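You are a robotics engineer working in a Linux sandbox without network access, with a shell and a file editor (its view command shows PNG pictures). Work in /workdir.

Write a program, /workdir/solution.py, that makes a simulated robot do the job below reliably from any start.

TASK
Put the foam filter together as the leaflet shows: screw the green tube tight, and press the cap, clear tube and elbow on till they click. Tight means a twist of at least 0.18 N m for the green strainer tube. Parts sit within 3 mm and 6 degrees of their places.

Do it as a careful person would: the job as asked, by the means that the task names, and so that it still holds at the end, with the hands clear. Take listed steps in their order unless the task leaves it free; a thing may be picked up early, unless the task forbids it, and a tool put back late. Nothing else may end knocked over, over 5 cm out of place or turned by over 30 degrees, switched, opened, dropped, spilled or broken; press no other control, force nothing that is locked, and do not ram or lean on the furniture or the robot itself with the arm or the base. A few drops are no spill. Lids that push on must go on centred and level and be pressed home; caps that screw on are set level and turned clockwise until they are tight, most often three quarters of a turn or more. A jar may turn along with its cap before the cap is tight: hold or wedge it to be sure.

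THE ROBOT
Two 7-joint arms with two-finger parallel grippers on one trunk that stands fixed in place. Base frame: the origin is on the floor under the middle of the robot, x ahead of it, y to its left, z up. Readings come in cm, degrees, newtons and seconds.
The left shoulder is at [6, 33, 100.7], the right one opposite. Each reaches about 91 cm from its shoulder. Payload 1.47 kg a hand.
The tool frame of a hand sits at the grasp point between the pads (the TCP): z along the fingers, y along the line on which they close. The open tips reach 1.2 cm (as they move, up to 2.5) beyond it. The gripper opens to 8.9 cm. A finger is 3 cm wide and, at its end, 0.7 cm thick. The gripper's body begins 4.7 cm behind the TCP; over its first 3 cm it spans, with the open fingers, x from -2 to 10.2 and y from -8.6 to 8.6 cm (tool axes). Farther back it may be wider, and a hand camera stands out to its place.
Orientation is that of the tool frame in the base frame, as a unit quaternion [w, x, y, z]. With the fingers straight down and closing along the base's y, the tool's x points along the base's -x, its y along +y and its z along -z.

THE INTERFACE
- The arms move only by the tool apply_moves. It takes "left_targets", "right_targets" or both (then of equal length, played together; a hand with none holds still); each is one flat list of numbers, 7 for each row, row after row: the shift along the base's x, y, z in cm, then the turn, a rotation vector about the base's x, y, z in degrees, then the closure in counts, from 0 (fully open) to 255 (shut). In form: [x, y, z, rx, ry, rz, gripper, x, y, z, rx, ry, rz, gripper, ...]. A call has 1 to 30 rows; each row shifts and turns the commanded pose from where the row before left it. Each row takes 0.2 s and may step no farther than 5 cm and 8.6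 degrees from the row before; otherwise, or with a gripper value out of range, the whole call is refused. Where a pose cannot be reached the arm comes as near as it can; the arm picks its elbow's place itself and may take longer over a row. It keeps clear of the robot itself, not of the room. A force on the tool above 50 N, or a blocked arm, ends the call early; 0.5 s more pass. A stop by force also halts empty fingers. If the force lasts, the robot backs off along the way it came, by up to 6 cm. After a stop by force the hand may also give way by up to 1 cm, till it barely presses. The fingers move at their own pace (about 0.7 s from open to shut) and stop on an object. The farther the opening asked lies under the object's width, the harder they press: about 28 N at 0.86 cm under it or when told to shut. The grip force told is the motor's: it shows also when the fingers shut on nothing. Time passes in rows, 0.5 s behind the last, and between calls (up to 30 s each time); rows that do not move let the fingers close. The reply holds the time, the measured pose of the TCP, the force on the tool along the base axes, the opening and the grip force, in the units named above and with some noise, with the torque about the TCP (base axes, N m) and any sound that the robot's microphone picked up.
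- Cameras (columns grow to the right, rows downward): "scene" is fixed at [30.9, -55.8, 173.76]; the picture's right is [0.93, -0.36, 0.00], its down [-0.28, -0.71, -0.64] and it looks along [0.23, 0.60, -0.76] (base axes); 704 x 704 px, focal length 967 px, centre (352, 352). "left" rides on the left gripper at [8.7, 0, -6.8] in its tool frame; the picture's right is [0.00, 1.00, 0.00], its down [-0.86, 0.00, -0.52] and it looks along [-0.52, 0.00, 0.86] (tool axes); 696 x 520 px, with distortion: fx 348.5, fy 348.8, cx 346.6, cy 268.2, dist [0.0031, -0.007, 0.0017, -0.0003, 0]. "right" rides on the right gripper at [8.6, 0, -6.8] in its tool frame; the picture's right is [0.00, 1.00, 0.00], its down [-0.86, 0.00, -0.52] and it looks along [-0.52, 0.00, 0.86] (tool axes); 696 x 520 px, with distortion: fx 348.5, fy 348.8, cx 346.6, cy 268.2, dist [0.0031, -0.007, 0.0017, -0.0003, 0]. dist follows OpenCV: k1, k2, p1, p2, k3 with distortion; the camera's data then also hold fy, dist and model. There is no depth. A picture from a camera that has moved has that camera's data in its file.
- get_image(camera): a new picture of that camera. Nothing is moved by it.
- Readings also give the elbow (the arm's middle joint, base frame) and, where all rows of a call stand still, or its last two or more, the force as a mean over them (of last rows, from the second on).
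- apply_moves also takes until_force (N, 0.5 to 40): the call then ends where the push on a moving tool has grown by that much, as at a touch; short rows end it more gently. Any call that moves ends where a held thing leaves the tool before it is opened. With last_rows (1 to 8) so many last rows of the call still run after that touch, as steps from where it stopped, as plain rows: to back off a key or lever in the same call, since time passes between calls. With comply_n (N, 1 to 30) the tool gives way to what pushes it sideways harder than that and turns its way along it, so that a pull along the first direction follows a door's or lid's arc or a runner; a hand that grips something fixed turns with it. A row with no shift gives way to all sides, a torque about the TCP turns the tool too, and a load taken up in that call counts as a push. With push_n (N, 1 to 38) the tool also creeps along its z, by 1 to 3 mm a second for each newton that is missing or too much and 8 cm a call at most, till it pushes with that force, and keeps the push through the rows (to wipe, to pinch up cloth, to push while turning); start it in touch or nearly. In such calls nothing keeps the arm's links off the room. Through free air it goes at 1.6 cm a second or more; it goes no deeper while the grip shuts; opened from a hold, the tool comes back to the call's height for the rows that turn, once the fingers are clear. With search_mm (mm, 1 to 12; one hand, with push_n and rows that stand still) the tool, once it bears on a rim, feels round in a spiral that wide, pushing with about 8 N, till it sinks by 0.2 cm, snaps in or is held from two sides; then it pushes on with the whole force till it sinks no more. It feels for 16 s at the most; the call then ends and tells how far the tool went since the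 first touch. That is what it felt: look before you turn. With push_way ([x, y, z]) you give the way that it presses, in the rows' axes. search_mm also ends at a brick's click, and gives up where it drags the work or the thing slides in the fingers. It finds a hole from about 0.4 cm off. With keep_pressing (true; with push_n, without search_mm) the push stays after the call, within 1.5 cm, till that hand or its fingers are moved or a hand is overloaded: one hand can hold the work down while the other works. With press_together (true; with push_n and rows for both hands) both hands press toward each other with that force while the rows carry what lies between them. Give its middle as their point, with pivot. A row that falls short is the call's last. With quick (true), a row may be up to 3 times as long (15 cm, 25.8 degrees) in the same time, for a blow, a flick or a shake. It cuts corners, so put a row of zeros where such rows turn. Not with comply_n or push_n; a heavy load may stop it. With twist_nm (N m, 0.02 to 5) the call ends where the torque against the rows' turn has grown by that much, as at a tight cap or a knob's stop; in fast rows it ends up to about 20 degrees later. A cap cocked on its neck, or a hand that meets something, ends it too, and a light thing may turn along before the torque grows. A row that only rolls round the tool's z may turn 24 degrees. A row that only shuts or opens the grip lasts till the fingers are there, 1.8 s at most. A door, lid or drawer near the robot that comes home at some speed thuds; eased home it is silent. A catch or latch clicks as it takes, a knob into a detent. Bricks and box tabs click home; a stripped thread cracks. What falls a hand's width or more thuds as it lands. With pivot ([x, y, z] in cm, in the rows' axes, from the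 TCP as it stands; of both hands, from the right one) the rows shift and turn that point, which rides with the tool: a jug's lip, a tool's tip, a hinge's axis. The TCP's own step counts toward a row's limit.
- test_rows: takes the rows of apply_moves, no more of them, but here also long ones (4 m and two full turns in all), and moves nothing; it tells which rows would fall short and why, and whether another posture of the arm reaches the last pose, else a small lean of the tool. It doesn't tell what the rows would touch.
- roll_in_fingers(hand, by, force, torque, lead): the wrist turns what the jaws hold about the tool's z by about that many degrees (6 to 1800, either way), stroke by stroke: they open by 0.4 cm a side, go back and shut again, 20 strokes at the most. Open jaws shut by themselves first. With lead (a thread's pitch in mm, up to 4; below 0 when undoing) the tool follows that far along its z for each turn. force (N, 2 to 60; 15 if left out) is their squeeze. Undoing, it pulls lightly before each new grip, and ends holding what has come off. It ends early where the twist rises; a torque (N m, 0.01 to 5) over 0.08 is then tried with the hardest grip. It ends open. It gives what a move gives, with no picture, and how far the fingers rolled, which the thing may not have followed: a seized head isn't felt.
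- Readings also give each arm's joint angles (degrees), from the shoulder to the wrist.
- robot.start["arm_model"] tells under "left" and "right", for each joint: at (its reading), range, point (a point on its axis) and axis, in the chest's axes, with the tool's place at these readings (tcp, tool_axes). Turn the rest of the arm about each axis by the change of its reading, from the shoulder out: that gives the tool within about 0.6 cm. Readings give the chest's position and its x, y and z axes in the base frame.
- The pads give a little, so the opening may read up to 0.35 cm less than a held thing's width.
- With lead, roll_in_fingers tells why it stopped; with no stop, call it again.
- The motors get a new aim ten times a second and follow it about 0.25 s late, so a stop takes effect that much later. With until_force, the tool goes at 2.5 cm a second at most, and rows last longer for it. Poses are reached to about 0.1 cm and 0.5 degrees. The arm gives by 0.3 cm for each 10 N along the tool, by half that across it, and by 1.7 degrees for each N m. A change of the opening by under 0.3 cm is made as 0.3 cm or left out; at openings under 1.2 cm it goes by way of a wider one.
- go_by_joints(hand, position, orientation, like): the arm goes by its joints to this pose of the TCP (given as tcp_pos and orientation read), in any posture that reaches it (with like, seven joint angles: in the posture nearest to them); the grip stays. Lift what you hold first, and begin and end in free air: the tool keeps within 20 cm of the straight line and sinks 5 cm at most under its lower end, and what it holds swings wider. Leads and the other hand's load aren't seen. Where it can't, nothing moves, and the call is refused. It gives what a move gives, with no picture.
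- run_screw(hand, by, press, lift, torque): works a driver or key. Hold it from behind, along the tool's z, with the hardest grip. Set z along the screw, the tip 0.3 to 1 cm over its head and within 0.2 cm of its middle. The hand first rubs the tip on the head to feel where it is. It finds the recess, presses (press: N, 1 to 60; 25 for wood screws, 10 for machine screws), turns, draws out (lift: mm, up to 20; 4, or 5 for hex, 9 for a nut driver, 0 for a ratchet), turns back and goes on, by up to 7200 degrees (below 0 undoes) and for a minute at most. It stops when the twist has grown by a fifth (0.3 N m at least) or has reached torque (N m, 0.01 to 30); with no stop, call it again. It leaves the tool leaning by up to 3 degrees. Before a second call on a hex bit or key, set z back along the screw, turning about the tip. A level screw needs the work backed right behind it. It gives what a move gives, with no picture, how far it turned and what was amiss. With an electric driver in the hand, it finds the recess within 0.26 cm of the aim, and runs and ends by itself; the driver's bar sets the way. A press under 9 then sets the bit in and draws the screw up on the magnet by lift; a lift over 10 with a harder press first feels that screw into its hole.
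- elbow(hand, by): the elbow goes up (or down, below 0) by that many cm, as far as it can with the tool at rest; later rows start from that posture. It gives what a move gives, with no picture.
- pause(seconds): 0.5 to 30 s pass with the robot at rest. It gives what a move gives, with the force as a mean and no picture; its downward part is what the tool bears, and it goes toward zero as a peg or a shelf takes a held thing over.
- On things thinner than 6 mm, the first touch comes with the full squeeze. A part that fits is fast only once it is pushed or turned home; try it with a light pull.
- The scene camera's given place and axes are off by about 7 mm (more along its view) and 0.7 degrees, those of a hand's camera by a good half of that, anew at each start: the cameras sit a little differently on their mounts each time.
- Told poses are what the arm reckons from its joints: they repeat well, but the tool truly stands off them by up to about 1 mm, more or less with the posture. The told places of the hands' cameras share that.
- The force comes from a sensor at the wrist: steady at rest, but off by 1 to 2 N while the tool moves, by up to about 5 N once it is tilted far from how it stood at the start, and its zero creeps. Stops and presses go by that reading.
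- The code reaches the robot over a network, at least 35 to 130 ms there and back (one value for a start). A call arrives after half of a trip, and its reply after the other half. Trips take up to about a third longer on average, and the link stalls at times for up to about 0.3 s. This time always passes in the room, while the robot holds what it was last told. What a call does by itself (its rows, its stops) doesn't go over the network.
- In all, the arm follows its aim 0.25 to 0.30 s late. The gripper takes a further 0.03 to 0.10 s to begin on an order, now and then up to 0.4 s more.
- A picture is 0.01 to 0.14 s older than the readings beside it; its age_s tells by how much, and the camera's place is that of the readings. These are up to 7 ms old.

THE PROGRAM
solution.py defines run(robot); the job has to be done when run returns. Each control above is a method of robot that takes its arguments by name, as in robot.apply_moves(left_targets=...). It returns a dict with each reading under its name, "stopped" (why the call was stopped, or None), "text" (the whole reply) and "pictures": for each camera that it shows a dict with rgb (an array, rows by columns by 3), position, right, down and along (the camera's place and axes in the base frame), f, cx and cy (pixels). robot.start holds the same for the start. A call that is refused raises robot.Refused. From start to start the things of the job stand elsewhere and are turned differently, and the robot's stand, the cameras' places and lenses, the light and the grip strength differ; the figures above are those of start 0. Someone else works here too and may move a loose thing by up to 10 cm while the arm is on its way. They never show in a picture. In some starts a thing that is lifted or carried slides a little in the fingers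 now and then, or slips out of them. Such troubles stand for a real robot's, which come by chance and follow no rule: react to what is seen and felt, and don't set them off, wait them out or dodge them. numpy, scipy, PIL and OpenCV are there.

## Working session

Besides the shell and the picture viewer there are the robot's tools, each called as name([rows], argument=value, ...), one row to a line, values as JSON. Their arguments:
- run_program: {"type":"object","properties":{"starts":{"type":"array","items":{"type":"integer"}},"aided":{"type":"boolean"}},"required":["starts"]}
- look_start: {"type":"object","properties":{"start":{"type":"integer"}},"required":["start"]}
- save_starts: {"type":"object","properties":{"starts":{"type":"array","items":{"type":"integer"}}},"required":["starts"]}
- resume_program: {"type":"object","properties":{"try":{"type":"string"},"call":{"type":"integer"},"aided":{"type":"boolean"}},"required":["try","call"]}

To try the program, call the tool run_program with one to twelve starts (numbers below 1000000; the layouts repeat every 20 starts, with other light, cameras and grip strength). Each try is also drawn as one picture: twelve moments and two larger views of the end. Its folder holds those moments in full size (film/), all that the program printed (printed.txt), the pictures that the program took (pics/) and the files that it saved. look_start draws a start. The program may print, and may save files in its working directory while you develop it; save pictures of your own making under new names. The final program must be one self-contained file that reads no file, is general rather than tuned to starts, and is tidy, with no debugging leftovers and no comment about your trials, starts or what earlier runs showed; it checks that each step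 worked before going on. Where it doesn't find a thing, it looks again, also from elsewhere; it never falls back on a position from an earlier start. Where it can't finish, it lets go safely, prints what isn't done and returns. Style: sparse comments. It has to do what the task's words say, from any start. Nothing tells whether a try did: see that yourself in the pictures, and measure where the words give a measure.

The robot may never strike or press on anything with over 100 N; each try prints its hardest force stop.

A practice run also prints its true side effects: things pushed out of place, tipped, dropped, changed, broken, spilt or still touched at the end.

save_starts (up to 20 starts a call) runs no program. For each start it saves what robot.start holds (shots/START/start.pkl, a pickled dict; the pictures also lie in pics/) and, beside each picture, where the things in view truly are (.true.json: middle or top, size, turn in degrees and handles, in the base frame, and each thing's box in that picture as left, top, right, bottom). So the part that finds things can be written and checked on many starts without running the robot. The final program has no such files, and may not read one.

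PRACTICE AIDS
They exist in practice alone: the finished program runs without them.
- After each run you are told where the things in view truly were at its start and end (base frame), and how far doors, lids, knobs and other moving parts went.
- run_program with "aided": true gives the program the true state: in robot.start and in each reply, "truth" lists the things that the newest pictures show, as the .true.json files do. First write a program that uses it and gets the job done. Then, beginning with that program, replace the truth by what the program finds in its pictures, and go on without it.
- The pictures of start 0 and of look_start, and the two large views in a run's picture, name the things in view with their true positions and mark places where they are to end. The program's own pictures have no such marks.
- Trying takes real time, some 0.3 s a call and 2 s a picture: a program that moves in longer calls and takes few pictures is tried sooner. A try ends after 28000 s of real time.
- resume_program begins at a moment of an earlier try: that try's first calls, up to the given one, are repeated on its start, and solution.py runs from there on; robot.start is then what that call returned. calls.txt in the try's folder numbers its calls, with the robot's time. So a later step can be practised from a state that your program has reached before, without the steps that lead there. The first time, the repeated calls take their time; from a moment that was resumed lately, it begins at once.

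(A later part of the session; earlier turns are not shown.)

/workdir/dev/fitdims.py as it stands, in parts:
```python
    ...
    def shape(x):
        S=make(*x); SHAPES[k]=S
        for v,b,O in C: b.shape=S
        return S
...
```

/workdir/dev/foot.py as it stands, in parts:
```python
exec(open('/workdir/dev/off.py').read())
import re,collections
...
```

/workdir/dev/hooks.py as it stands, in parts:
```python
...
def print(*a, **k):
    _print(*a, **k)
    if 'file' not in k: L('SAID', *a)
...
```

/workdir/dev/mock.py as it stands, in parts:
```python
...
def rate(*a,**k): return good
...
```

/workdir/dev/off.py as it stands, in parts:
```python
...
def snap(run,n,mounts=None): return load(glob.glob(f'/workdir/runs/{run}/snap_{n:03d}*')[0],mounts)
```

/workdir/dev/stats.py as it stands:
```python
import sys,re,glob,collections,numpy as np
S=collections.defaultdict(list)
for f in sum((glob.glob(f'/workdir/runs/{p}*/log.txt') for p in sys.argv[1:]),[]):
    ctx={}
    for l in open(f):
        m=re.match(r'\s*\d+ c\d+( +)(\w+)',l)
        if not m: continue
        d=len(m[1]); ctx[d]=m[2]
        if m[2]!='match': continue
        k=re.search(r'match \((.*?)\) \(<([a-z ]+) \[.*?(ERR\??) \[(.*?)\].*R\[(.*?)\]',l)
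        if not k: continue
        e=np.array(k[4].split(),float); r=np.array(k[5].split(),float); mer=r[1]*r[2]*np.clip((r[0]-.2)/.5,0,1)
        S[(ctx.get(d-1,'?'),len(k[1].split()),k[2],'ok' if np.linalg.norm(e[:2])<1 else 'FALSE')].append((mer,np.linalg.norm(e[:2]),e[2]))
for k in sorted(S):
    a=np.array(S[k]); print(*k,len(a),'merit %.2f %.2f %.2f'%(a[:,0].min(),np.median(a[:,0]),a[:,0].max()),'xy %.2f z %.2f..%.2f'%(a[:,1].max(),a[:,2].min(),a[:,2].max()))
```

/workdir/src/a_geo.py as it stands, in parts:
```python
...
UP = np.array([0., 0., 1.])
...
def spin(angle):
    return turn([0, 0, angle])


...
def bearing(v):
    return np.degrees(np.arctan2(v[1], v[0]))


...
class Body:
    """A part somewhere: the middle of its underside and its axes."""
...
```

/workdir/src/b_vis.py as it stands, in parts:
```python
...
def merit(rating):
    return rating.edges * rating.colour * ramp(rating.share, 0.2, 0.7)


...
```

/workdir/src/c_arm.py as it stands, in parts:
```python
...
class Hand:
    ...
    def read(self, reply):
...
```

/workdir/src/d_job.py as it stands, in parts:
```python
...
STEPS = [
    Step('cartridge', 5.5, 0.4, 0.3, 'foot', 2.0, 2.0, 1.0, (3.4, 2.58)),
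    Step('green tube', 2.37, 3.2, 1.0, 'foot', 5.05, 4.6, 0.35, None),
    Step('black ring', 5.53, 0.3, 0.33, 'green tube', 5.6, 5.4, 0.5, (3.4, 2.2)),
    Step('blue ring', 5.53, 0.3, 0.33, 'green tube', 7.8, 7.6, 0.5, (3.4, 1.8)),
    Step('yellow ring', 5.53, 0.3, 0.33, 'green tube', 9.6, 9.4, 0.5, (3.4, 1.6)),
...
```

```bash
cd /workdir && awk '/ screw /{p=1} p{print} /inspect/{if(p)exit}' runs/015_start57/log.txt | tail -30 | cut -c1-110; cat > dev/stack.py <<'E'
exec(open('/workdir/dev/off.py').read())
import re,collections
D=collections.defaultdict(list)
for f in sorted(glob.glob('/workdir/runs/01[45]*/log.txt')):
    run=f.split('/')[-2]; txt=open(f).read()
    for m in re.finditer(r' match \(v(\d+)\) \(<([a-z ]+) \[(.*?)\].*\n.*find_stack  -> \w+ \(<[a-z ]+ \[(.*?)\]',txt):
        v=snap(run,int(m[1])); ax=np.array(m[4].split(),float); held=Body(m[2],np.array(m[3].split(),float),spin(bearing(np.cross(UP,v.tool[:,1]))))
        k=[s.name for s in STEPS].index(m[2])
        def R(d):
            st=[Body(n,[ax[0]+d[0],ax[1]+d[1],75+h]) for n,h in [('foot',0)]+[(s.name,s.seat) for s in STEPS[:k]]]
            r=[merit(v.rate(b,st+[held])) for b in st]; return r[0],max(r[i] for i,b in enumerate(st) if b.shape.opaque)
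        D[m[2]].append((*R((0,0)),max(R(2.5*spin(a)[0])[1] for a in range(0,360,90))))
for k,a in D.items(): a=np.array(a); print(k,len(a),'foot',a[:,0].min().round(2),'best',a[:,1].min().round(2),'false',a[:,2].max().round(2))
E
python3 dev/stack.py; python3 dev/stats.py 014 015 | grep "cartr\|clear\|inspect"
```

```text
  235 c135      . [69.43, 9.41, 83.83] F [1.0, -0.9, 10.9] Mz 0.06 gap 2.38 25.0
  237 c136      . [69.59, 9.61, 83.81] F [0.4, -1.6, 10.7] Mz 0.03 gap 2.38 24.9
  241 c137      . [69.5, 9.03, 83.83] F [-0.1, -0.6, 0.8] Mz 0.03 gap 3.67 0.1
  243 c138      . [69.46, 9.0, 83.86] F [0.6, 0.6, 13.2] Mz 0.04 gap 2.38 25.0
  245 c139      . [69.39, 9.22, 83.81] F [3.3, -1.3, 11.3] Mz 0.06 gap 2.38 24.2
  247 c140      . [69.45, 9.43, 83.8] F [1.0, -0.8, 11.0] Mz 0.08 gap 2.38 25.1
  248 c141      . [69.57, 9.58, 83.78] F [-0.2, -0.9, 10.4] Mz 0.0 gap 2.38 24.5
  253 c142      . [69.57, 9.1, 83.76] F [-1.0, -0.2, 1.1] Mz -0.03 gap 3.63 0.0
  256 c144      . [69.46, 8.99, 83.8] F [4.5, -2.0, 12.8] Mz 0.0 gap 2.42 24.9
  257 c145      . [69.35, 9.2, 83.79] F [3.5, -3.0, 10.9] Mz 0.02 gap 2.42 25.1
  259 c146      . [69.42, 9.39, 83.78] F [1.8, -1.3, 10.0] Mz 0.05 gap 2.42 25.3
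  260 c147      . [69.55, 9.68, 83.75] F [-1.3, -0.7, 10.1] Mz 0.13 gap 2.42 25.5
  265 c148      . [69.55, 9.07, 83.88] F [-0.8, -0.5, 0.9] Mz -0.03 gap 3.67 0.0
  266 c149      . [69.48, 9.0, 83.88] F [3.9, -0.9, 12.6] Mz 0.0 gap 2.38 24.9
  268 c150    TEXT stopped in row 2 (left hand): the torque grew by the amount asked; the commanded pose is no
  268 c150      . [69.34, 8.93, 83.88] F [-0.9, -0.4, 2.4] Mz 0.0 gap 2.38 24.7
  269 c151      . [69.53, 8.83, 83.85] F [-0.61, -0.28, 1.55] Mz 0.0 gap 3.63 0.1
  271 c152      . [69.52, 8.84, 83.85] F [2.2, -1.1, 13.9] Mz -0.03 gap 2.38 24.7
  272 c153      . [69.51, 8.83, 83.85] F [1.5, 0.8, 18.2] Mz -0.03 gap 2.38 25.4
  273 c154      . [69.5, 8.83, 83.85] F [1.54, 0.84, 18.22] Mz -0.02 gap 2.38 25.1
  274 c155      . [69.5, 8.83, 83.85] F [1.46, 0.81, 18.23] Mz 0.0 gap 2.38 24.6
  275 c156      . [69.5, 8.83, 83.85] F [1.4, 0.8, 18.22] Mz -0.01 gap 2.38 25.3
  276 c157      . [69.5, 8.83, 83.85] F [1.34, 0.79, 18.24] Mz 0.0 gap 2.38 24.8
  276 c158      . [69.49, 8.83, 83.85] F [0.8, -0.1, 19.4] Mz 0.28 gap 2.38 25.0
  277 c159      . [69.49, 8.84, 83.85] F [1.2, -0.2, 19.5] Mz 0.33 gap 2.38 25.2
  278 c160      . [69.5, 8.83, 83.85] F [-1.3, -0.8, 3.2] Mz -0.01 gap 2.38 25.2
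  280 c161       . [69.58, 8.87, 83.81] F [-0.64, -0.78, 1.98] Mz 0.03 gap 3.67 0.0
  280 c161    grip (3.67) -> None gap 3.67 0.0 J[ -21.   68.   75.   95. -110.   79.  102.] 
  281 c162      . [69.53, 8.89, 91.54] F [-0.5, -0.5, 1.3] Mz 0.01 gap 3.67 0.1
  281 c162   inspect (green tube)
cartridge 20 foot 0.6 best 0.6 false 0.11
green tube 18 foot 0.54 best 0.54 false 0.17
black ring 18 foot 0.72 best 0.77 false 0.14
blue ring 17 foot 0.52 best 0.83 false 0.28
yellow ring 18 foot 0.6 best 0.69 false 0.32
air stone 17 foot 0.54 best 0.76 false 0.33
cap 17 foot 0.54 best 0.72 false 0.29
clear tube 20 foot 0.51 best 0.71 false 0.31
elbow 20 foot 0.08 best 0.17 false 0.37
inspect 2 air stone ok 17 merit 0.31 0.51 0.64 xy 0.60 z -0.31..0.85
inspect 2 black ring ok 18 merit 0.70 0.76 0.81 xy 0.17 z -0.07..0.05
inspect 2 blue ring ok 17 merit 0.74 0.79 0.86 xy 0.18 z -0.01..0.12
inspect 2 cap ok 51 merit 0.63 0.70 0.75 xy 0.29 z -0.05..0.22
inspect 2 cartridge ok 28 merit 0.37 0.60 0.75 xy 0.22 z -0.27..-0.02
inspect 2 clear tube ok 34 merit 1.14 1.21 1.28 xy 0.33 z -0.08..0.15
inspect 2 elbow ok 32 merit 0.44 0.53 0.59 xy 0.31 z -0.01..0.24
inspect 2 green tube ok 36 merit 0.72 0.79 0.88 xy 0.27 z -0.09..0.22
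inspect 2 yellow ring ok 17 merit 0.79 0.83 0.88 xy 0.21 z 0.00..0.19
pick 1 cartridge ok 20 merit 0.16 0.45 0.63 xy 0.23 z 0.01..0.18
pick 1 clear tube ok 18 merit 0.48 0.60 0.83 xy 0.36 z -0.12..0.16
pick 2 cartridge ok 20 merit 0.53 0.76 0.85 xy 0.19 z 0.04..0.18
pick 2 clear tube ok 18 merit 0.60 0.68 0.74 xy 0.27 z -0.12..0.14
put_on 1 cartridge ok 40 merit 0.12 0.52 0.98 xy 0.21 z -0.00..0.21
put_on 1 clear tube ok 40 merit 0.43 0.95 1.36 xy 0.32 z -0.12..0.17
seek 2 cartridge FALSE 60 merit 0.04 0.08 0.23 xy 60.48 z -1.80..-1.48
seek 2 cartridge ok 1 merit 0.48 0.48 0.48 xy 0.15 z 0.06..0.06
stand_back 1 clear tube ok 1 merit 0.75 0.75 0.75 xy 0.15 z -0.11..-0.11
survey 1 cartridge FALSE 20 merit 0.04 0.23 0.38 xy 117.28 z -0.06..0.14
survey 1 cartridge ok 20 merit 0.32 0.61 0.82 xy 0.98 z -0.06..0.65
survey 3 cartridge ok 1 merit 0.37 0.37 0.37 xy 0.14 z 0.02..0.02
survey 3 clear tube ok 20 merit 0.53 0.59 0.73 xy 0.24 z -0.16..0.18
```

```bash
cd /workdir && wc -l src/*.py && cat build.sh && cat src/a_geo.py src/b_vis.py
```

```text
  181 src/a_geo.py
  301 src/b_vis.py
  225 src/c_arm.py
  596 src/d_job.py
 1303 total
#!/bin/sh
cd /workdir
if [ "$1" = dev ]; then cat src/[a-z]_*.py dev/hooks.py $2 > solution.py; else cat src/[a-z]_*.py > solution.py; fi
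python3 -m py_compile solution.py && wc -l solution.py
"""Builds the foam filter. All lengths are in cm, angles in degrees, forces in N."""
from collections import namedtuple
from contextlib import suppress

import cv2
import numpy as np
from scipy.ndimage import gaussian_filter1d
from scipy.spatial.distance import cdist
from scipy.spatial.transform import Rotation

UP = np.array([0., 0., 1.])
BENCH, TRAY, TRAY_RIM = 75.0, 75.4, 76.5
SHOULDER = {'left': np.array([6., 33., 100.7]), 'right': np.array([6., -33., 100.7])}
WIDEST = 8.9
CAMERA, SIGHT = np.array([8.7, 0., -6.8]), np.array([-0.52, 0., 0.86])


def turn(vector):
    return Rotation.from_rotvec(np.radians(np.asarray(vector, float))).as_matrix()


def turn_vector(matrix):
    return np.degrees(Rotation.from_matrix(matrix).as_rotvec())


def spin(angle):
    return turn([0, 0, angle])


def unit(v):
    return v / np.maximum(np.linalg.norm(v, axis=-1, keepdims=True), 1e-9)


def bearing(v):
    return np.degrees(np.arctan2(v[1], v[0]))


def wrap(angle):
    return (angle + 180) % 360 - 180


def leaning(heading, lean):
    """Tool axes with the fingers leaning towards the heading and the camera on top."""
    return spin(heading) @ turn([0, -lean, 0]) @ np.diag([1., -1., -1.])


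def finger_tip(gap):
    """How far the tips reach beyond the TCP; they swing on an arc."""
    return np.sqrt(5.5 ** 2 - (gap / 2 - 0.9) ** 2) - 3.0


def finger_corner(gap):
    """The lowest edge of the leaning fingers, in tool axes."""
    return np.array([-1.5, 0., finger_tip(gap)])


# ---------------------------------------------------------------- shapes

def on_axis(place):
    return np.array(place, float) if np.ndim(place) else place * UP


def pipe(radius, start, end, bore=0., wall=True):
    return radius, on_axis(start), on_axis(end), bore, wall


def circle(radius, centre, axis=UP, count=None):
    """Rows of a point on the circle and the tangent there."""
    count = count or int(14 + 8 * radius)
    a = (np.arange(count)[:, None] + 0.5) * 2 * np.pi / count
    across = np.cross([0, 1, 0], axis)
    out = np.cos(a) * across + np.sin(a) * np.cross(axis, across)
    return np.hstack([on_axis(centre) + radius * out, np.cross(axis, out)])


class Shape:
    """A part as pipes and rims, with sample points on its walls, skin and inside."""

    def __init__(self, tint, pipes, rims, opaque=True, crispness=1.):
        self.tint, self.opaque, self.crispness = tint, opaque, crispness
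        self.rims = np.vstack([circle(*rim) for rim in rims])
        self.radii, self.starts, ends, self.bores, _ = (np.array(column) for column in zip(*pipes))
        self.axes, self.lengths = unit(ends - self.starts), np.linalg.norm(ends - self.starts, axis=1)
        walls, core, skin = [], [], []
        for (radius, start, _, bore, wall), axis, length in zip(pipes, self.axes, self.lengths):
            if wall:
                count = int(length / 0.4) + 1
                centres = start + (np.arange(count)[:, None] + 0.5) * length / count * axis
                walls += [[*c, *axis, radius] for c in centres]
                inner = (radius + bore) / 2 if bore else 0.65 * radius
                core += [circle(inner, c, axis, int(4 + 3 * radius)) for c in centres[::3]]
                skin += [circle(radius, start + s * axis, axis, int(6 + 4 * radius))
                         for s in np.linspace(0, length, int(length) + 2)]
        self.walls, self.core, self.skin = np.array(walls), np.vstack(core)[:, :3], np.vstack(skin)[:, :3]
        self.height, self.radius = self.skin[:, 2].max(), self.radii[0]
        self.round = not ends[:, :2].any()

    def hides(self, points, eye, slack=0.04):
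        """Which points have some of this shape between them and the eye."""
        ray = unit(eye - points)[:, None]
        rel = points[:, None] - self.starts
        z, dz = (rel * self.axes).sum(2), (ray * self.axes).sum(2)
        a = np.maximum(1 - dz ** 2, 1e-9)
        b, c = (rel * ray).sum(2) - z * dz, (rel ** 2).sum(2) - z ** 2
        dz = np.where(abs(dz) < 1e-6, 1e-6, dz)

        def within(radius):
            root = np.sqrt(np.maximum(b ** 2 - a * (c - radius ** 2), 0))
            return (-b - root) / a, (-b + root) / a

        ends = (slack / 2 - z) / dz, (self.lengths - slack / 2 - z) / dz
        near, far = within(self.radii - slack)
        near = np.maximum(np.maximum(near, np.minimum(*ends)), 0)
        far = np.minimum(far, np.maximum(*ends))
        bore_near, bore_far = within(self.bores + slack)
        return ((near < far) & ((near < bore_near) | (far > bore_far))).any(1)


def tube(tint, radius, height, bore, **more):
    rims = [(r, z) for r in (radius, bore) for z in (0, height)]
    return Shape(tint, [pipe(radius, 0, height, bore)], rims, **more)


def foam(tint, height):
    rims = [(r, z) for r, edge in ((2.79, 0.03), (1.4, 0), (1.245, 0.14)) for z in (edge, height - edge)]
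    return Shape(tint, [pipe(2.79, 0.03, height - 0.03, 1.4), pipe(1.6, 0.14, height - 0.14, 1.245, wall=False)], rims)


def elbow():
    bend = [(1.2 - 1.2 * np.cos(a), 0, 1.57 + 1.2 * np.sin(a)) for a in np.radians([0, 22, 45, 68, 90])]
    line = [1.25, *bend, (2.6, 0, 2.77)]
    return Shape('dark', [pipe(1.18, 0, 1.25)] + [pipe(0.9, a, b) for a, b in zip(line, line[1:])],
                 [(1.18, 0), (1.18, 1.25), (0.9, line[1]), (0.9, line[-1], np.array([1., 0, 0]))])


SHAPES = {
    'foot': Shape('grey', [pipe(5.31, 0, 0.85), pipe(2.4, 0.85, 1.6, wall=False), pipe(1.055, 1.95, 4.35),
                           pipe(0.88, 4.35, 4.55, wall=False), pipe(0.49, 4.55, 5.7)],
                  [(5.31, 0), (5.31, 0.85), (1.055, 1.95), (1.055, 4.35), (0.49, 4.55), (0.49, 5.7)]),
    'cartridge': tube('beads', 2.8, 2.58, 1.12, crispness=0.78),
    'green tube': Shape('green', [pipe(1.9, 0, 0.68), pipe(1.185, 0.68, 7.35, 0.815)],
                        [(1.9, 0), (1.9, 0.68), (1.185, 7.35), (0.815, 7.35)]),
    'black ring': foam('dark', 2.2),
    'blue ring': foam('blue', 1.8),
    'yellow ring': foam('yellow', 1.6),
    'air stone': Shape('blue', [pipe(0.72, 0.08, 2.88)], [(0.72, 0.08), (0.72, 2.88)]),
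    'cap': Shape('dark', [pipe(2.29, 0, 1.18), pipe(2.1, 1.18, 1.4, wall=False), pipe(0.68, 1.4, 2.32)],
                 [(2.29, 0), (2.29, 1.18), (0.68, 1.4), (0.68, 2.32)]),
    'clear tube': tube('grey', 0.89, 6, 0.71, opaque=False, crispness=0.7),
    'elbow': elbow(),
}


class Body:
    """A part somewhere: the middle of its underside and its axes."""

    def __init__(self, name, place, axes=np.eye(3), squash=np.eye(3)):
        self.name, self.shape = name, SHAPES[name]
        self.place, self.axes, self.squash = np.array(place, float), np.array(axes), squash

    def moved(self, shift=(0, 0, 0), rotation=np.eye(3), about=None):
        about = self.place if about is None else about
        return Body(self.name, about + rotation @ (self.place - about) + shift, rotation @ self.axes, self.squash)

    def world(self, points):
        return self.place + points @ (self.axes @ self.squash).T

    def local(self, points):
        return (points - self.place) @ np.linalg.inv(self.axes @ self.squash).T

    def middle(self):
        return self.world(self.shape.height / 2 * UP)

    def skin(self):
        return self.world(self.shape.skin)

    def tilt(self):
        return np.degrees(np.arccos(np.clip(self.axes[2, 2], -1, 1)))

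    def heading(self):
        return bearing(self.axes[:, 0])


# ---------------------------------------------------------------- seeing

def ramp(x, low, high):
    return np.clip((x - low) / (high - low), 0, 1)


def sample(image, uv):
    return cv2.remap(image, np.ascontiguousarray(uv, np.float32), None, cv2.INTER_LINEAR)


def agreement(field, normals):
    """Mean match of the edge field with the normals, every direction counting about the same."""
    nx, ny = normals.T
    weights = 1 / (((normals @ normals.T) ** 16).sum(1) + len(normals) / 15)
    return (weights * (nx * nx - ny * ny) @ field[..., 0] + weights * 2 * nx * ny @ field[..., 1]) / weights.sum()


class View:
    """One picture of a hand's camera. mount is that camera's shift and turn off its told place."""

    def __init__(self, picture, mount, tcp, tool, gap):
        self.mount, self.told = mount, np.array(picture['position'], float)
        u, _, vt = np.linalg.svd(np.column_stack([picture[k] for k in ('right', 'down', 'along')]))
        self.told_axes = u @ vt
        self.focal = np.array([picture['f'], picture.get('fy', picture['f'])])
        self.centre = np.array([picture['cx'], picture['cy']]) - 0.5
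        self.distortion = picture.get('dist', np.zeros(5))
        self.locate_eye()
        rgb = picture['rgb'].astype(np.float32)
        self.image = cv2.GaussianBlur(rgb, (0, 0), 0.7)
        self.free = self.beside_fingers(tcp, tool, gap)
        self.field = self.edge_field(rgb) * self.free[..., None]
        self.tints = {}

    def locate_eye(self):
        self.eye = self.told + self.told_axes @ self.mount[:3]
        self.axes = self.told_axes @ turn(self.mount[3:])

    def project(self, points):
        local = (points - self.eye) @ self.axes
        x, y = np.moveaxis(np.clip(local[..., :2] / np.maximum(local[..., 2:], 0.5), -2, 2), -1, 0)
        k1, k2, p1, p2, k3 = self.distortion
        r2 = x * x + y * y
        g = 1 + r2 * (k1 + r2 * (k2 + r2 * k3))
        bent = [x * g + 2 * p1 * x * y + p2 * (r2 + 2 * x * x), y * g + p1 * (r2 + 2 * y * y) + 2 * p2 * x * y]
        return np.stack(bent, -1) * self.focal + self.centre

    def beside_fingers(self, tcp, tool, gap):
        free = np.ones(self.image.shape[:2], np.float32)
        inner, tip = gap / 2 - 0.08, finger_tip(gap) + 0.1
        pad = [(1.6, inner, tip), (1.6, inner + 0.9, tip), (1.6, inner, tip - 3.9), (1.6, inner + 0.9, tip - 3.9)]
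        back = [(1.2, inner + 1.6, tip - 0.8), (1.2, inner + 1.9, tip - 4), (1.6, inner + 0.2, tip - 4)]
        link = [(1.7, inner + 0.2, tip - 3.2), (1.7, inner + 2.4, tip - 3.2), (1.7, 0.9, -6), (1.7, inner + 3.5, -6)]
        for piece in (pad, back, link):
            for side in (1, -1):
                corners = np.vstack([np.array(piece) * [face, side, 1] for face in (1, -1)])
                hull = cv2.convexHull(self.project(tcp + corners @ tool.T).astype(np.int32))
                cv2.fillConvexPoly(free, hull, 0)
        free[:4], free[-4:], free[:, :4], free[:, -4:] = 0, 0, 0, 0
        return free

    @staticmethod
    def edge_field(rgb):
        """Edge direction as a doubled angle, of length near 1 on any edge that stands out of the grain."""
        soft = cv2.GaussianBlur(rgb, (0, 0), 1.0)
        gx, gy = cv2.Sobel(soft, cv2.CV_32F, 1, 0), cv2.Sobel(soft, cv2.CV_32F, 0, 1)
        xx, yy, xy = (gx * gx).sum(2), (gy * gy).sum(2), (gx * gy).sum(2)
        level = cv2.dilate(xx + yy, np.ones((5, 5))) + 6 * np.percentile(xx + yy, 30) + 20
        return 1.4 * cv2.GaussianBlur(np.dstack([xx - yy, 2 * xy]) / level[..., None], (0, 0), 0.7).astype(np.float32)

    def tint(self, name):
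        """How well each pixel suits a part's colour, 0 to 1."""
        if not self.tints:
            soft = cv2.GaussianBlur(self.image, (0, 0), 1.0)
            r, g, b = np.moveaxis(soft / (soft.sum(2, keepdims=True) + 15), 2, 0)
            light = soft.mean(2) / max(np.percentile(soft.mean(2), 95), 120)
            plain = ramp(np.maximum(abs(r - b), abs(2 * g - r - b)), 0.16, 0.09)
            orange = ramp(r - g, 0.025, 0.055) * ramp(g - b, 0, 0.02) * ramp(g - b, 0.16, 0.12)
            self.tints = {
                'yellow': ramp(g - b, 0.11, 0.17) * ramp(r - g, -0.04, 0),
                'blue': ramp(b - r, 0.11, 0.2) * ramp(b - g, 0, 0.04),
                'green': ramp(g - np.maximum(r, b), 0.02, 0.07),
                'dark': plain * ramp(light, 0.6, 0.45),
                'grey': plain * ramp(light, 0.15, 0.3),
                'beads': ramp(cv2.GaussianBlur(orange, (0, 0), 4), 0.02, 0.2) * ramp(light, 0.15, 0.3) * ramp(g - b, 0.18, 0.13),
            }
            self.tints = {k: np.where(self.free > 0, v, 0.6).astype(np.float32) for k, v in self.tints.items()}
        return self.tints[name]

    def outline(self, body, others):
        """The body's edge points in sight, their pixels and the edge normals there."""
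        shape, eye = body.shape, body.local(self.eye)
        centre, axis, radius = shape.walls[:, :3], shape.walls[:, 3:6], shape.walls[:, 6:]
        towards = eye - centre - ((eye - centre) * axis).sum(1, keepdims=True) * axis
        cos = radius / np.maximum(np.linalg.norm(towards, axis=1, keepdims=True), 1e-6)
        front, side = cos * unit(towards), np.sqrt(np.maximum(1 - cos ** 2, 0)) * np.cross(axis, unit(towards))
        walls = [np.hstack([centre + radius * (front + s * side), axis])[cos[:, 0] < 0.6] for s in (1, -1)]
        edges = np.vstack([shape.rims, *walls])
        edges = edges[~shape.hides(edges[:, :3], eye)]
        edges = edges[~self.covered(body.world(edges[:, :3]), body, others)]
        uv = self.project(body.world(edges[:, :3]))
        along = self.project(body.world(edges[:, :3] + 0.01 * edges[:, 3:])) - uv
        # Edges seen end on keep fewer of their points.
        stretch = np.linalg.norm(along, axis=1) * np.linalg.norm(eye - edges[:, :3], axis=1) / self.focal[0]
        kept = np.arange(len(uv)) * 0.618 % 1 < stretch / 0.007
        return edges[kept, :3], uv[kept], unit(along[kept])[:, ::-1] * [1, -1]

    def covered(self, points, body, others):
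        hidden = np.zeros(len(points), bool)
        for other in others:
            if other.name != body.name and other.shape.opaque:
                rays = unit(np.array([other.middle(), body.middle()]) - self.eye)
                if rays[0] @ rays[1] > 0.85:
                    hidden |= other.shape.hides(other.local(points), other.local(self.eye))
        return hidden

    def slopes(self, points, ways):
        return np.stack([(self.project(points + 0.05 * w) - self.project(points)) / 0.05 for w in ways], 1)

    def scores(self, bodies, others, ways, grid):
        """Agreement of edges and colour for the bodies shifted together by each grid step along the ways."""
        def swept(image, p):
            slopes = self.slopes(p, ways).astype(np.float32)
            return sample(image, self.project(p).astype(np.float32)[:, None] + grid @ slopes)

        everything = [*bodies, *others]
        outlines = [self.outline(b, everything) for b in bodies]
        points = np.vstack([b.world(o[0]) for b, o in zip(bodies, outlines)])
        if len(points) < 10:
            return np.zeros(len(grid))
        every = max(1, len(points) // 70)
        edges = agreement(swept(self.field, points[::every]), np.vstack([o[2] for o in outlines])[::every])
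        tints = [swept(self.tint(b.shape.tint), core) for b in bodies for core in [self.core(b, everything)] if len(core)]
        return edges * (np.vstack(tints).mean(0) if tints else 1)

    def core(self, body, others):
        points = body.world(body.shape.core)
        return points[~self.covered(points, body, others)]

    def rate(self, body, others=()):
        """How much of the body is in the picture, and how well its edges and colour agree there."""
        _, uv, normals = self.outline(body, others)
        seen = sample(self.free, uv[None])[0] > 0.99 if len(uv) else []
        if np.sum(seen) < 8:
            return Rating(0., 0., 0.)
        edges = agreement(sample(self.field, uv[None, seen])[0], normals[seen]) / body.shape.crispness
        core = self.project(np.vstack([self.core(body, others), body.skin()[:1]]))[None]
        free = sample(self.free, core)[0, :-1]
        colour = (sample(self.tint(body.shape.tint), core)[0, :-1] @ free + 0.7) / (free.sum() + 1)
        return Rating(float(np.mean(seen)), float(edges), float(colour))

    def marks(self, body, others, reach):
        """The picture's edges within reach (pixels) of the body's outline."""
        points, uv, normals = self.outline(body, others)
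        if not len(points):
            return Marks(self, body, points, uv, normals, np.zeros(0))
        steps = np.arange(-reach - 1, reach + 1.01, 0.5)
        line = uv[:, None] + steps[:, None] * normals[:, None]
        along = (normals[:, ::-1] * [1, -1])[:, None]
        profile = sum(cv2.remap(self.image, (line + a * along).astype(np.float32), None, cv2.INTER_CUBIC)
                      for a in (-1, 0, 1)) / 3
        slope = np.linalg.norm(profile[:, 2:] - profile[:, :-2], axis=2)
        before, here, after = slope[:, :-2], slope[:, 1:-1], slope[:, 2:]
        merit = np.sqrt(here) * np.exp(-0.5 * (steps[2:-2] / reach) ** 2) * ((here >= before) & (here >= after))
        best = np.arange(len(points)), merit.argmax(1)
        before, here, after = before[best], here[best], after[best]
        offset = steps[2:-2][best[1]] + 0.25 * (before - after) / np.minimum(before - 2 * here + after, -1e-6)
        good = (merit[best] > 0) & (sample(self.free, uv[None])[0] > 0.99)
        found = uv + np.clip(offset, -reach, reach)[:, None] * normals
        return Marks(self, body, points[good], found[good], normals[good], ramp(here[good], 1.5, 10))


Rating = namedtuple('Rating', 'share edges colour')
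Marks = namedtuple('Marks', 'view body points uv normals weights')


class Play:
    """Bodies that may move as one, by about so many cm and degrees along and about the frame's axes."""

    def __init__(self, bodies, spread, frame=np.eye(3)):
        self.bodies, self.spread, self.frame = bodies, np.array(spread, float), frame
        self.about, self.gone = bodies[0].middle(), np.zeros(6)

    def move(self, step):
        shift, rotation = self.frame @ step[:3], turn(self.frame @ step[3:])
        for body in self.bodies:
            moved = body.moved(shift, rotation, self.about)
            body.place, body.axes = moved.place, moved.axes
        self.about, self.gone = self.about + shift, self.gone + step


MOUNT_SPREAD = np.array([0.5, 0.5, 0.5, 0.5, 0.5, 0.5])


def adjust(marks, plays, scale, mount=None):
    """One robust least-squares step that lays the outlines on the marks; may also correct a camera's mount."""
    size = 6 * len(plays) + 6
    spread = np.concatenate([p.spread for p in plays] + [MOUNT_SPREAD])
    gone = np.concatenate([p.gone for p in plays] + [np.zeros(6) if mount is None else mount])
    normal, gradient = np.diag(spread ** -2), gone / spread ** 2
    for view, body, points, uv, normals, weights in marks:
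        points = body.world(points)
        local = (points - view.eye) @ view.axes
        miss = ((view.project(points) - uv) * normals).sum(1)
        pull = normals * view.focal / local[:, 2:]
        pull = np.column_stack([pull, -(pull * local[:, :2]).sum(1) / local[:, 2]])
        rows = np.zeros((len(points), size))
        for i, play in enumerate(plays):
            if body in play.bodies:
                push = pull @ view.axes.T
                lever = np.radians(np.cross(points - play.about, push))
                rows[:, 6 * i:6 * i + 6] = np.hstack([push @ play.frame, lever @ play.frame])
        if mount is not None:
            rows[:, -6:] = np.hstack([-pull, np.radians(np.cross(pull, local))])
        weights = weights / (1 + (miss / scale) ** 2) / 2
        normal += rows.T @ (rows * weights[:, None])
        gradient += rows.T @ (weights * miss)
    step = -np.linalg.solve(normal, gradient)
    for i, play in enumerate(plays):
        play.move(step[6 * i:6 * i + 6])
    if mount is not None:
        mount += step[-6:]
        for view in {m.view for m in marks}:
            view.locate_eye()


def refine(views, plays, others=(), reaches=(3.5, 2.5, 2, 1.5), mount=None):
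    bodies = [b for p in plays for b in p.bodies]
    for reach in reaches:
        marks = [v.marks(b, [*bodies, *others], reach) for v in views for b in bodies]
        for _ in range(2):
            adjust(marks, plays, reach / 3, mount)


LEVEL = np.eye(3)[:2]
STANDING = (1, 1, 0.01, 0.05, 0.05, 10)


def rate(views, body, others=()):
    """Mean rating over the views that show enough of the body."""
    ratings = np.array([v.rate(body, others) for v in views])
    weights = ramp(ratings[:, 0], 0.2, 0.7) + 1e-6
    return Rating(ratings[:, 0].mean(), *(weights @ ratings[:, 1:] / weights.sum()))


def merit(rating):
    return rating.edges * rating.colour * ramp(rating.share, 0.2, 0.7)


def scan(views, bodies, others, spans, ways=LEVEL):
    """The best score within spans along two ways, and the shift that gives it."""
    paces = np.max([np.linalg.norm(v.slopes(bodies[-1].skin(), ways), axis=2).max(0) for v in views], 0)
    steps = [np.linspace(-s, s, 2 * int(min(s * pace / 1.5, 40)) + 3) for s, pace in zip(spans, paces)]
    grid = np.stack(np.meshgrid(*steps), -1).reshape(-1, 2).astype(np.float32)
    scores = sum(v.scores(bodies, others, ways, grid) for v in views)
    return scores.max(), grid[scores.argmax()] @ np.array(ways)


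def best_match(views, seeds, others, spans, spread=STANDING, frame=np.eye(3), ways=LEVEL, keep=3, allowed=None):
    """Searches round each seed; gives the best fitted body and its rating."""
    scans = sorted(((*scan(views, [s], others, spans, ways), s) for s in seeds), key=lambda s: -s[0])
    bodies = [seed.moved(shift) for _, shift, seed in scans]
    found = []
    for body in [b for b in bodies if allowed is None or allowed(b)][:keep]:
        refine(views, [Play([body], spread, frame)], others)
        found.append((body, rate(views, body, others)))
    return max(found, key=lambda f: merit(f[1]), default=(None, Rating(0., 0., 0.)))


def apart(a, b):
    return np.linalg.norm((a.middle() - b.middle())[:2]) > max(a.shape.radius, b.shape.radius)


def sweep(views, poses, others, around, radius, **more):
    """Looks for a part in each of these poses all over the bench within radius of a place."""
    view = views[0]
    span = 0.06 * (view.eye[2] - BENCH)
    steps = np.arange(-np.ceil(radius / span / 2), np.ceil(radius / span / 2) + 1) * 2 * span
    places = np.array([(around[0] + x, around[1] + y, poses[0].middle()[2]) for x in steps for y in steps])
    size = int(2 * span * view.focal[0] / (view.eye[2] - BENCH)) + 9
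    coloured = cv2.dilate(view.tint(poses[0].shape.tint) * view.free, np.ones((size, size)))
    places = places[sample(coloured, view.project(places)[None])[0] > 0.5]
    seeds = [pose.moved([*(place - pose.middle())[:2], 0]) for place in places for pose in poses]

    def vacant(body):
        return all(apart(body, other) for other in others if other.name != body.name)

    return best_match(views, seeds, others, (span, span), keep=6, allowed=vacant, **more)


def nipple_bearing(views, cap):
    """Where the small air nipple stands on the cap's top."""
    rim, angles = circle(0.16, [1.7, 0, 1.48]), np.arange(360.)
    scores = np.zeros(len(angles))
    for view in views:
        for i, angle in enumerate(angles):
            uv, ahead = (view.project(cap.place + (rim[:, :3] + s * rim[:, 3:]) @ spin(angle).T) for s in (0, 0.01))
            scores[i] += agreement(sample(view.field, uv[None])[0], unit(ahead - uv)[:, ::-1] * [1, -1])
    return angles[gaussian_filter1d(scores, 1.5, mode='wrap').argmax()]
```

```bash
cd /workdir && cat src/c_arm.py
```

```text
# ---------------------------------------------------------------- the arms

ELBOW_OUT = [-93, 67, 126, 129, -69, 82, 47]
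WRIST = np.array([-7.6, 0., -24.7])


class Trouble(Exception):
    """Something isn't as the step needs it."""


class Pose(namedtuple('Pose', 'tcp tool')):
    def shifted(self, shift):
        return Pose(self.tcp + shift, self.tool)

    def turned(self, rotation, about):
        return Pose(about + rotation @ (self.tcp - about), rotation @ self.tool)

    def forward(self):
        return unit(np.cross(UP, self.tool[:, 1]))

    def step_to(self, other):
        return np.concatenate([other.tcp - self.tcp, turn_vector(other.tool @ self.tool.T)])

    def towards(self, other, share):
        step = share * self.step_to(other)
        return Pose(self.tcp + step[:3], turn(step[3:]) @ self.tool)


def corner_at(point, heading, lean, gap):
    tool = leaning(heading, lean)
    return Pose(point - tool @ finger_corner(gap), tool)


def looking_at(point, distance, heading, lean):
    tool = leaning(heading, lean)
    return Pose(point - tool @ (CAMERA + distance * SIGHT), tool)


def hand_balls(gap):
    """Balls that fill the hand and wrist: x, y, z in tool axes, and radius."""
    inner, tip = gap / 2, finger_tip(gap)
    finger = [(x, inner + 0.4, tip - z, 0.45) for x in (-1.1, 0, 1.1) for z in (0.4, 1.2, 2.0, 3.0)]
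    finger += [(x, inner + 1.1, tip - z, 0.7) for x in (-0.6, 0.6) for z in (1.6, 2.8)]
    finger += [(0, inner + 1.3, tip - 4.6, 1.4), (0, inner / 2 + 2.6, -5, 1.8), (0, 2, -7.5, 2.8), (0, 2, -11, 3)]
    body = [(0, 0, -7.2, 2.5), (-3.2, 0, -9.5, 1.8), (-3.2, 0, -12, 1.8), (9.3, 0, -8, 2.8), (5.5, 0, -12, 1.5),
            (0, 0, -16, 4.5), (0, 0, -21, 4.5), (0, 0, -27, 5.5), (-7.6, 0, -24.7, 7)]
    return np.vstack([finger, np.array(finger) * [1, -1, 1, 1], body])


def room(pose, gap, points, load=None):
    """The least distance of the hand, and of its load (points in tool axes), from these points."""
    balls = hand_balls(gap)
    if load is not None:
        balls = np.vstack([balls, np.column_stack([load, np.full(len(load), 0.2)])])
    centres, radii = pose.tcp + balls[:, :3] @ pose.tool.T, balls[:, 3]
    over_trays = (centres[:, 2] - radii)[radii > 1.5].min() - TRAY_RIM
    return min((cdist(centres, points) - radii[:, None]).min(initial=99), over_trays)


class Hand:
    def __init__(self, robot, side, sounds):
        self.robot, self.side, self.sounds = robot, side, sounds
        self.shoulder, self.outwards = SHOULDER[side], np.sign(SHOULDER[side][1])
        self.mount, self.opening = np.zeros(6), WIDEST
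        self.load = self.taken_at = None
        self.unreachable = []
        self.read(robot.start)
        self.aim = self.pose

    def read(self, reply):
        def reading(name):
            return np.array(reply[f'{self.side}_{name}'], float)

        self.pose = Pose(reading('tcp_pos'), Rotation.from_quat(np.roll(reading('orientation'), -1)).as_matrix())
        self.force = reading('mean force' if f'{self.side}_mean force' in reply else 'contact_force')
        self.moment, self.joints, self.elbow = reading('moment'), reading('joint angles'), reading('elbow')
        self.gap, self.squeeze = float(reading('finger_gap')), float(reading('finger_force'))
        self.stopped = reply.get('stopped') or ''
        self.sounds += [line for line in reply.get('text', '').split('\n') if line.startswith('heard')]

    def call(self, control, **arguments):
        try:
            reply = getattr(self.robot, control)(**arguments)
        except self.robot.Refused as refusal:
            raise Trouble(f'{control} was refused ({refusal})')
        self.read(reply)
        return reply

    def follow(self, stages, pace=4., swing=8., still=1, **limits):
        """Leads the aim through poses and finger openings; tells whether nothing stopped it."""
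        rows = []
        for stage in stages:
            if isinstance(stage, Pose):
                step = self.aim.step_to(stage)
                count = int(np.ceil(max(np.linalg.norm(step[:3]) / pace, np.linalg.norm(step[3:]) / swing, 0.5)))
                rows += [self.row(step / count)] * count
                self.aim = stage
            else:
                rows.append(self.row())
                self.opening = stage
                rows += [self.row()] * 2
        rows += [self.row()] * still
        for first in range(0, len(rows), 30):
            reply = self.call('apply_moves', **{f'{self.side}_targets': sum(rows[first:first + 30], [])}, **limits)
            if self.stopped:
                self.aim = self.pose
                # A lightly held ring can seem to have left the tool; the next picture tells.
                if 'left the tool' in self.stopped and len(stages) == 1:
                    return self.follow(stages, pace, swing, still, **limits)
                return False
            if 'out of reach' in reply['text']:
                self.unreachable.append(self.aim)
                self.aim = self.pose
                raise Trouble(f'the {self.side} arm fell short')
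        return True

    def row(self, step=np.zeros(6)):
        return [*step.tolist(), float(np.clip(255 * (1 - self.opening / WIDEST), 0, 255))]

    def go(self, *stages, **how):
        """A move that begins in free air."""
        self.aim = self.pose
        return self.follow(stages, **how)

    def grip(self, opening):
        self.follow([opening])

    def feel(self):
        self.follow([], still=3)
        return self.force

    def lower(self, height, pace=0.3):
        """Goes straight down to a height of the TCP, past light touches; tells how much is missing."""
        for _ in range(8):
            before = self.pose.tcp[2]
            if self.follow([self.aim.shifted((height - self.aim.tcp[2]) * UP)], pace, until_force=4):
                break
            if self.pose.tcp[2] > before - 0.08:
                break
        return self.pose.tcp[2] - height

    def work_down(self, height, slack):
        """Lowers the load to within slack of a height, wiggling it under a light push where it catches."""
        for radius in (0.06, 0.14, 0.22):
            if self.lower(height) < slack:
                return True
            pushed = self.bearing_down(self.pose, 0.6)
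            self.follow([pushed, *[pushed.shifted(radius * spin(a)[0]) for a in range(0, 360, 45)], pushed])
            self.follow([self.pose], still=0)
        return self.lower(height) < slack

    def bearing_down(self, pose, depth):
        """The aim at which the springy arm pushes straight down from this pose."""
        out = pose.tcp - self.shoulder
        slope = 0.05 - out[2] / np.linalg.norm(out[:2])
        return pose.shifted(-depth * (UP + slope * unit(out * [1, 1, 0])))

    def heading_to(self, point):
        return bearing(point - self.shoulder)

    def askew(self, pose):
        return wrap(bearing(pose.forward()) - self.heading_to(pose.tcp))

    def strain(self, pose):
        """How awkward a pose is for the arm; up to about 1 is easy."""
        wrist = np.linalg.norm(pose.tcp - 24.7 * pose.tool[:, 2] - self.shoulder)
        across = -self.outwards * self.heading_to(pose.tcp)
        excess = np.maximum([(wrist - 62) / 5, (32 - wrist) / 5, (across - 36) / 8, abs(self.askew(pose)) / 60], 0)
        steps = [pose.step_to(failed) for failed in self.unreachable]
        return excess @ excess + 3 * sum(np.linalg.norm(s[:3]) < 9 and np.linalg.norm(s[3:]) < 15 for s in steps)

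    def overlook(self):
        """A pose high on the hand's own side from which its camera sees half the bench."""
        return looking_at(self.shoulder + [50, 0, 16], 0, 0, 27)

    def untwist(self):
        """Goes to the overlook by the joints, with the elbow out."""
        tcp, tool = self.overlook()
        quaternion = np.roll(Rotation.from_matrix(tool).as_quat(), 1)
        self.call('go_by_joints', hand=self.side, position=tcp.tolist(), orientation=quaternion.tolist(), like=ELBOW_OUT)

    def elbow_circle(self):
        """How far the elbow has swung outwards from the top of its circle, and that circle's radius."""
        wrist = self.pose.tcp + self.pose.tool @ spin(self.outwards * self.joints[6]) @ WRIST
        line = unit(wrist - self.shoulder)
        side = unit(np.cross(UP, line))
        offset = np.array([np.cross(line, side), self.outwards * side]) @ (self.elbow - self.shoulder)
        return bearing(offset), np.linalg.norm(offset)

    def twisted(self):
        return self.elbow_circle()[0] < 5 or abs(self.joints[[0, 2, 4, 6]]).max() > 150

    def swing_elbow(self):
        """Keeps the elbow out to the side; straight up, shoulder and wrist would both lose a way to turn."""
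        angle, radius = self.elbow_circle()
        wanted = 68 + np.clip(-0.4 * self.outwards * self.askew(self.pose), 0, 18)
        if angle > 0 and abs(angle - wanted) > 10:
            by = radius * (np.cos(np.radians(wanted)) - np.cos(np.radians(angle)))
            self.call('elbow', hand=self.side, by=float(by))

    def glide(self, *poses):
        """A long move through free air, in legs short enough for the elbow to be kept out."""
        for pose in poses:
            start = self.pose
            step = start.step_to(pose)
            legs = int(max(np.linalg.norm(step[:3]) / 24, np.linalg.norm(step[3:]) / 32)) + 1
            for leg in range(legs):
                if not self.go(start.towards(pose, (leg + 1) / legs), pace=3 if self.load else 4):
                    raise Trouble(f'the {self.side} hand was stopped on its way')
                self.swing_elbow()

    def view(self):
        picture = self.robot.get_image(camera=self.side)['pictures'][self.side]
        return View(picture, self.mount, *self.pose, self.gap)

    def hold(self, body):
        """Notes where a held part is, in tool axes."""
        tool = self.pose.tool
        self.load = Body(body.name, tool.T @ (body.place - self.pose.tcp), tool.T @ body.axes, body.squash)

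    def held(self, pose=None):
        tcp, tool = pose or self.pose
        return self.load.moved(tcp, tool, np.zeros(3))
```

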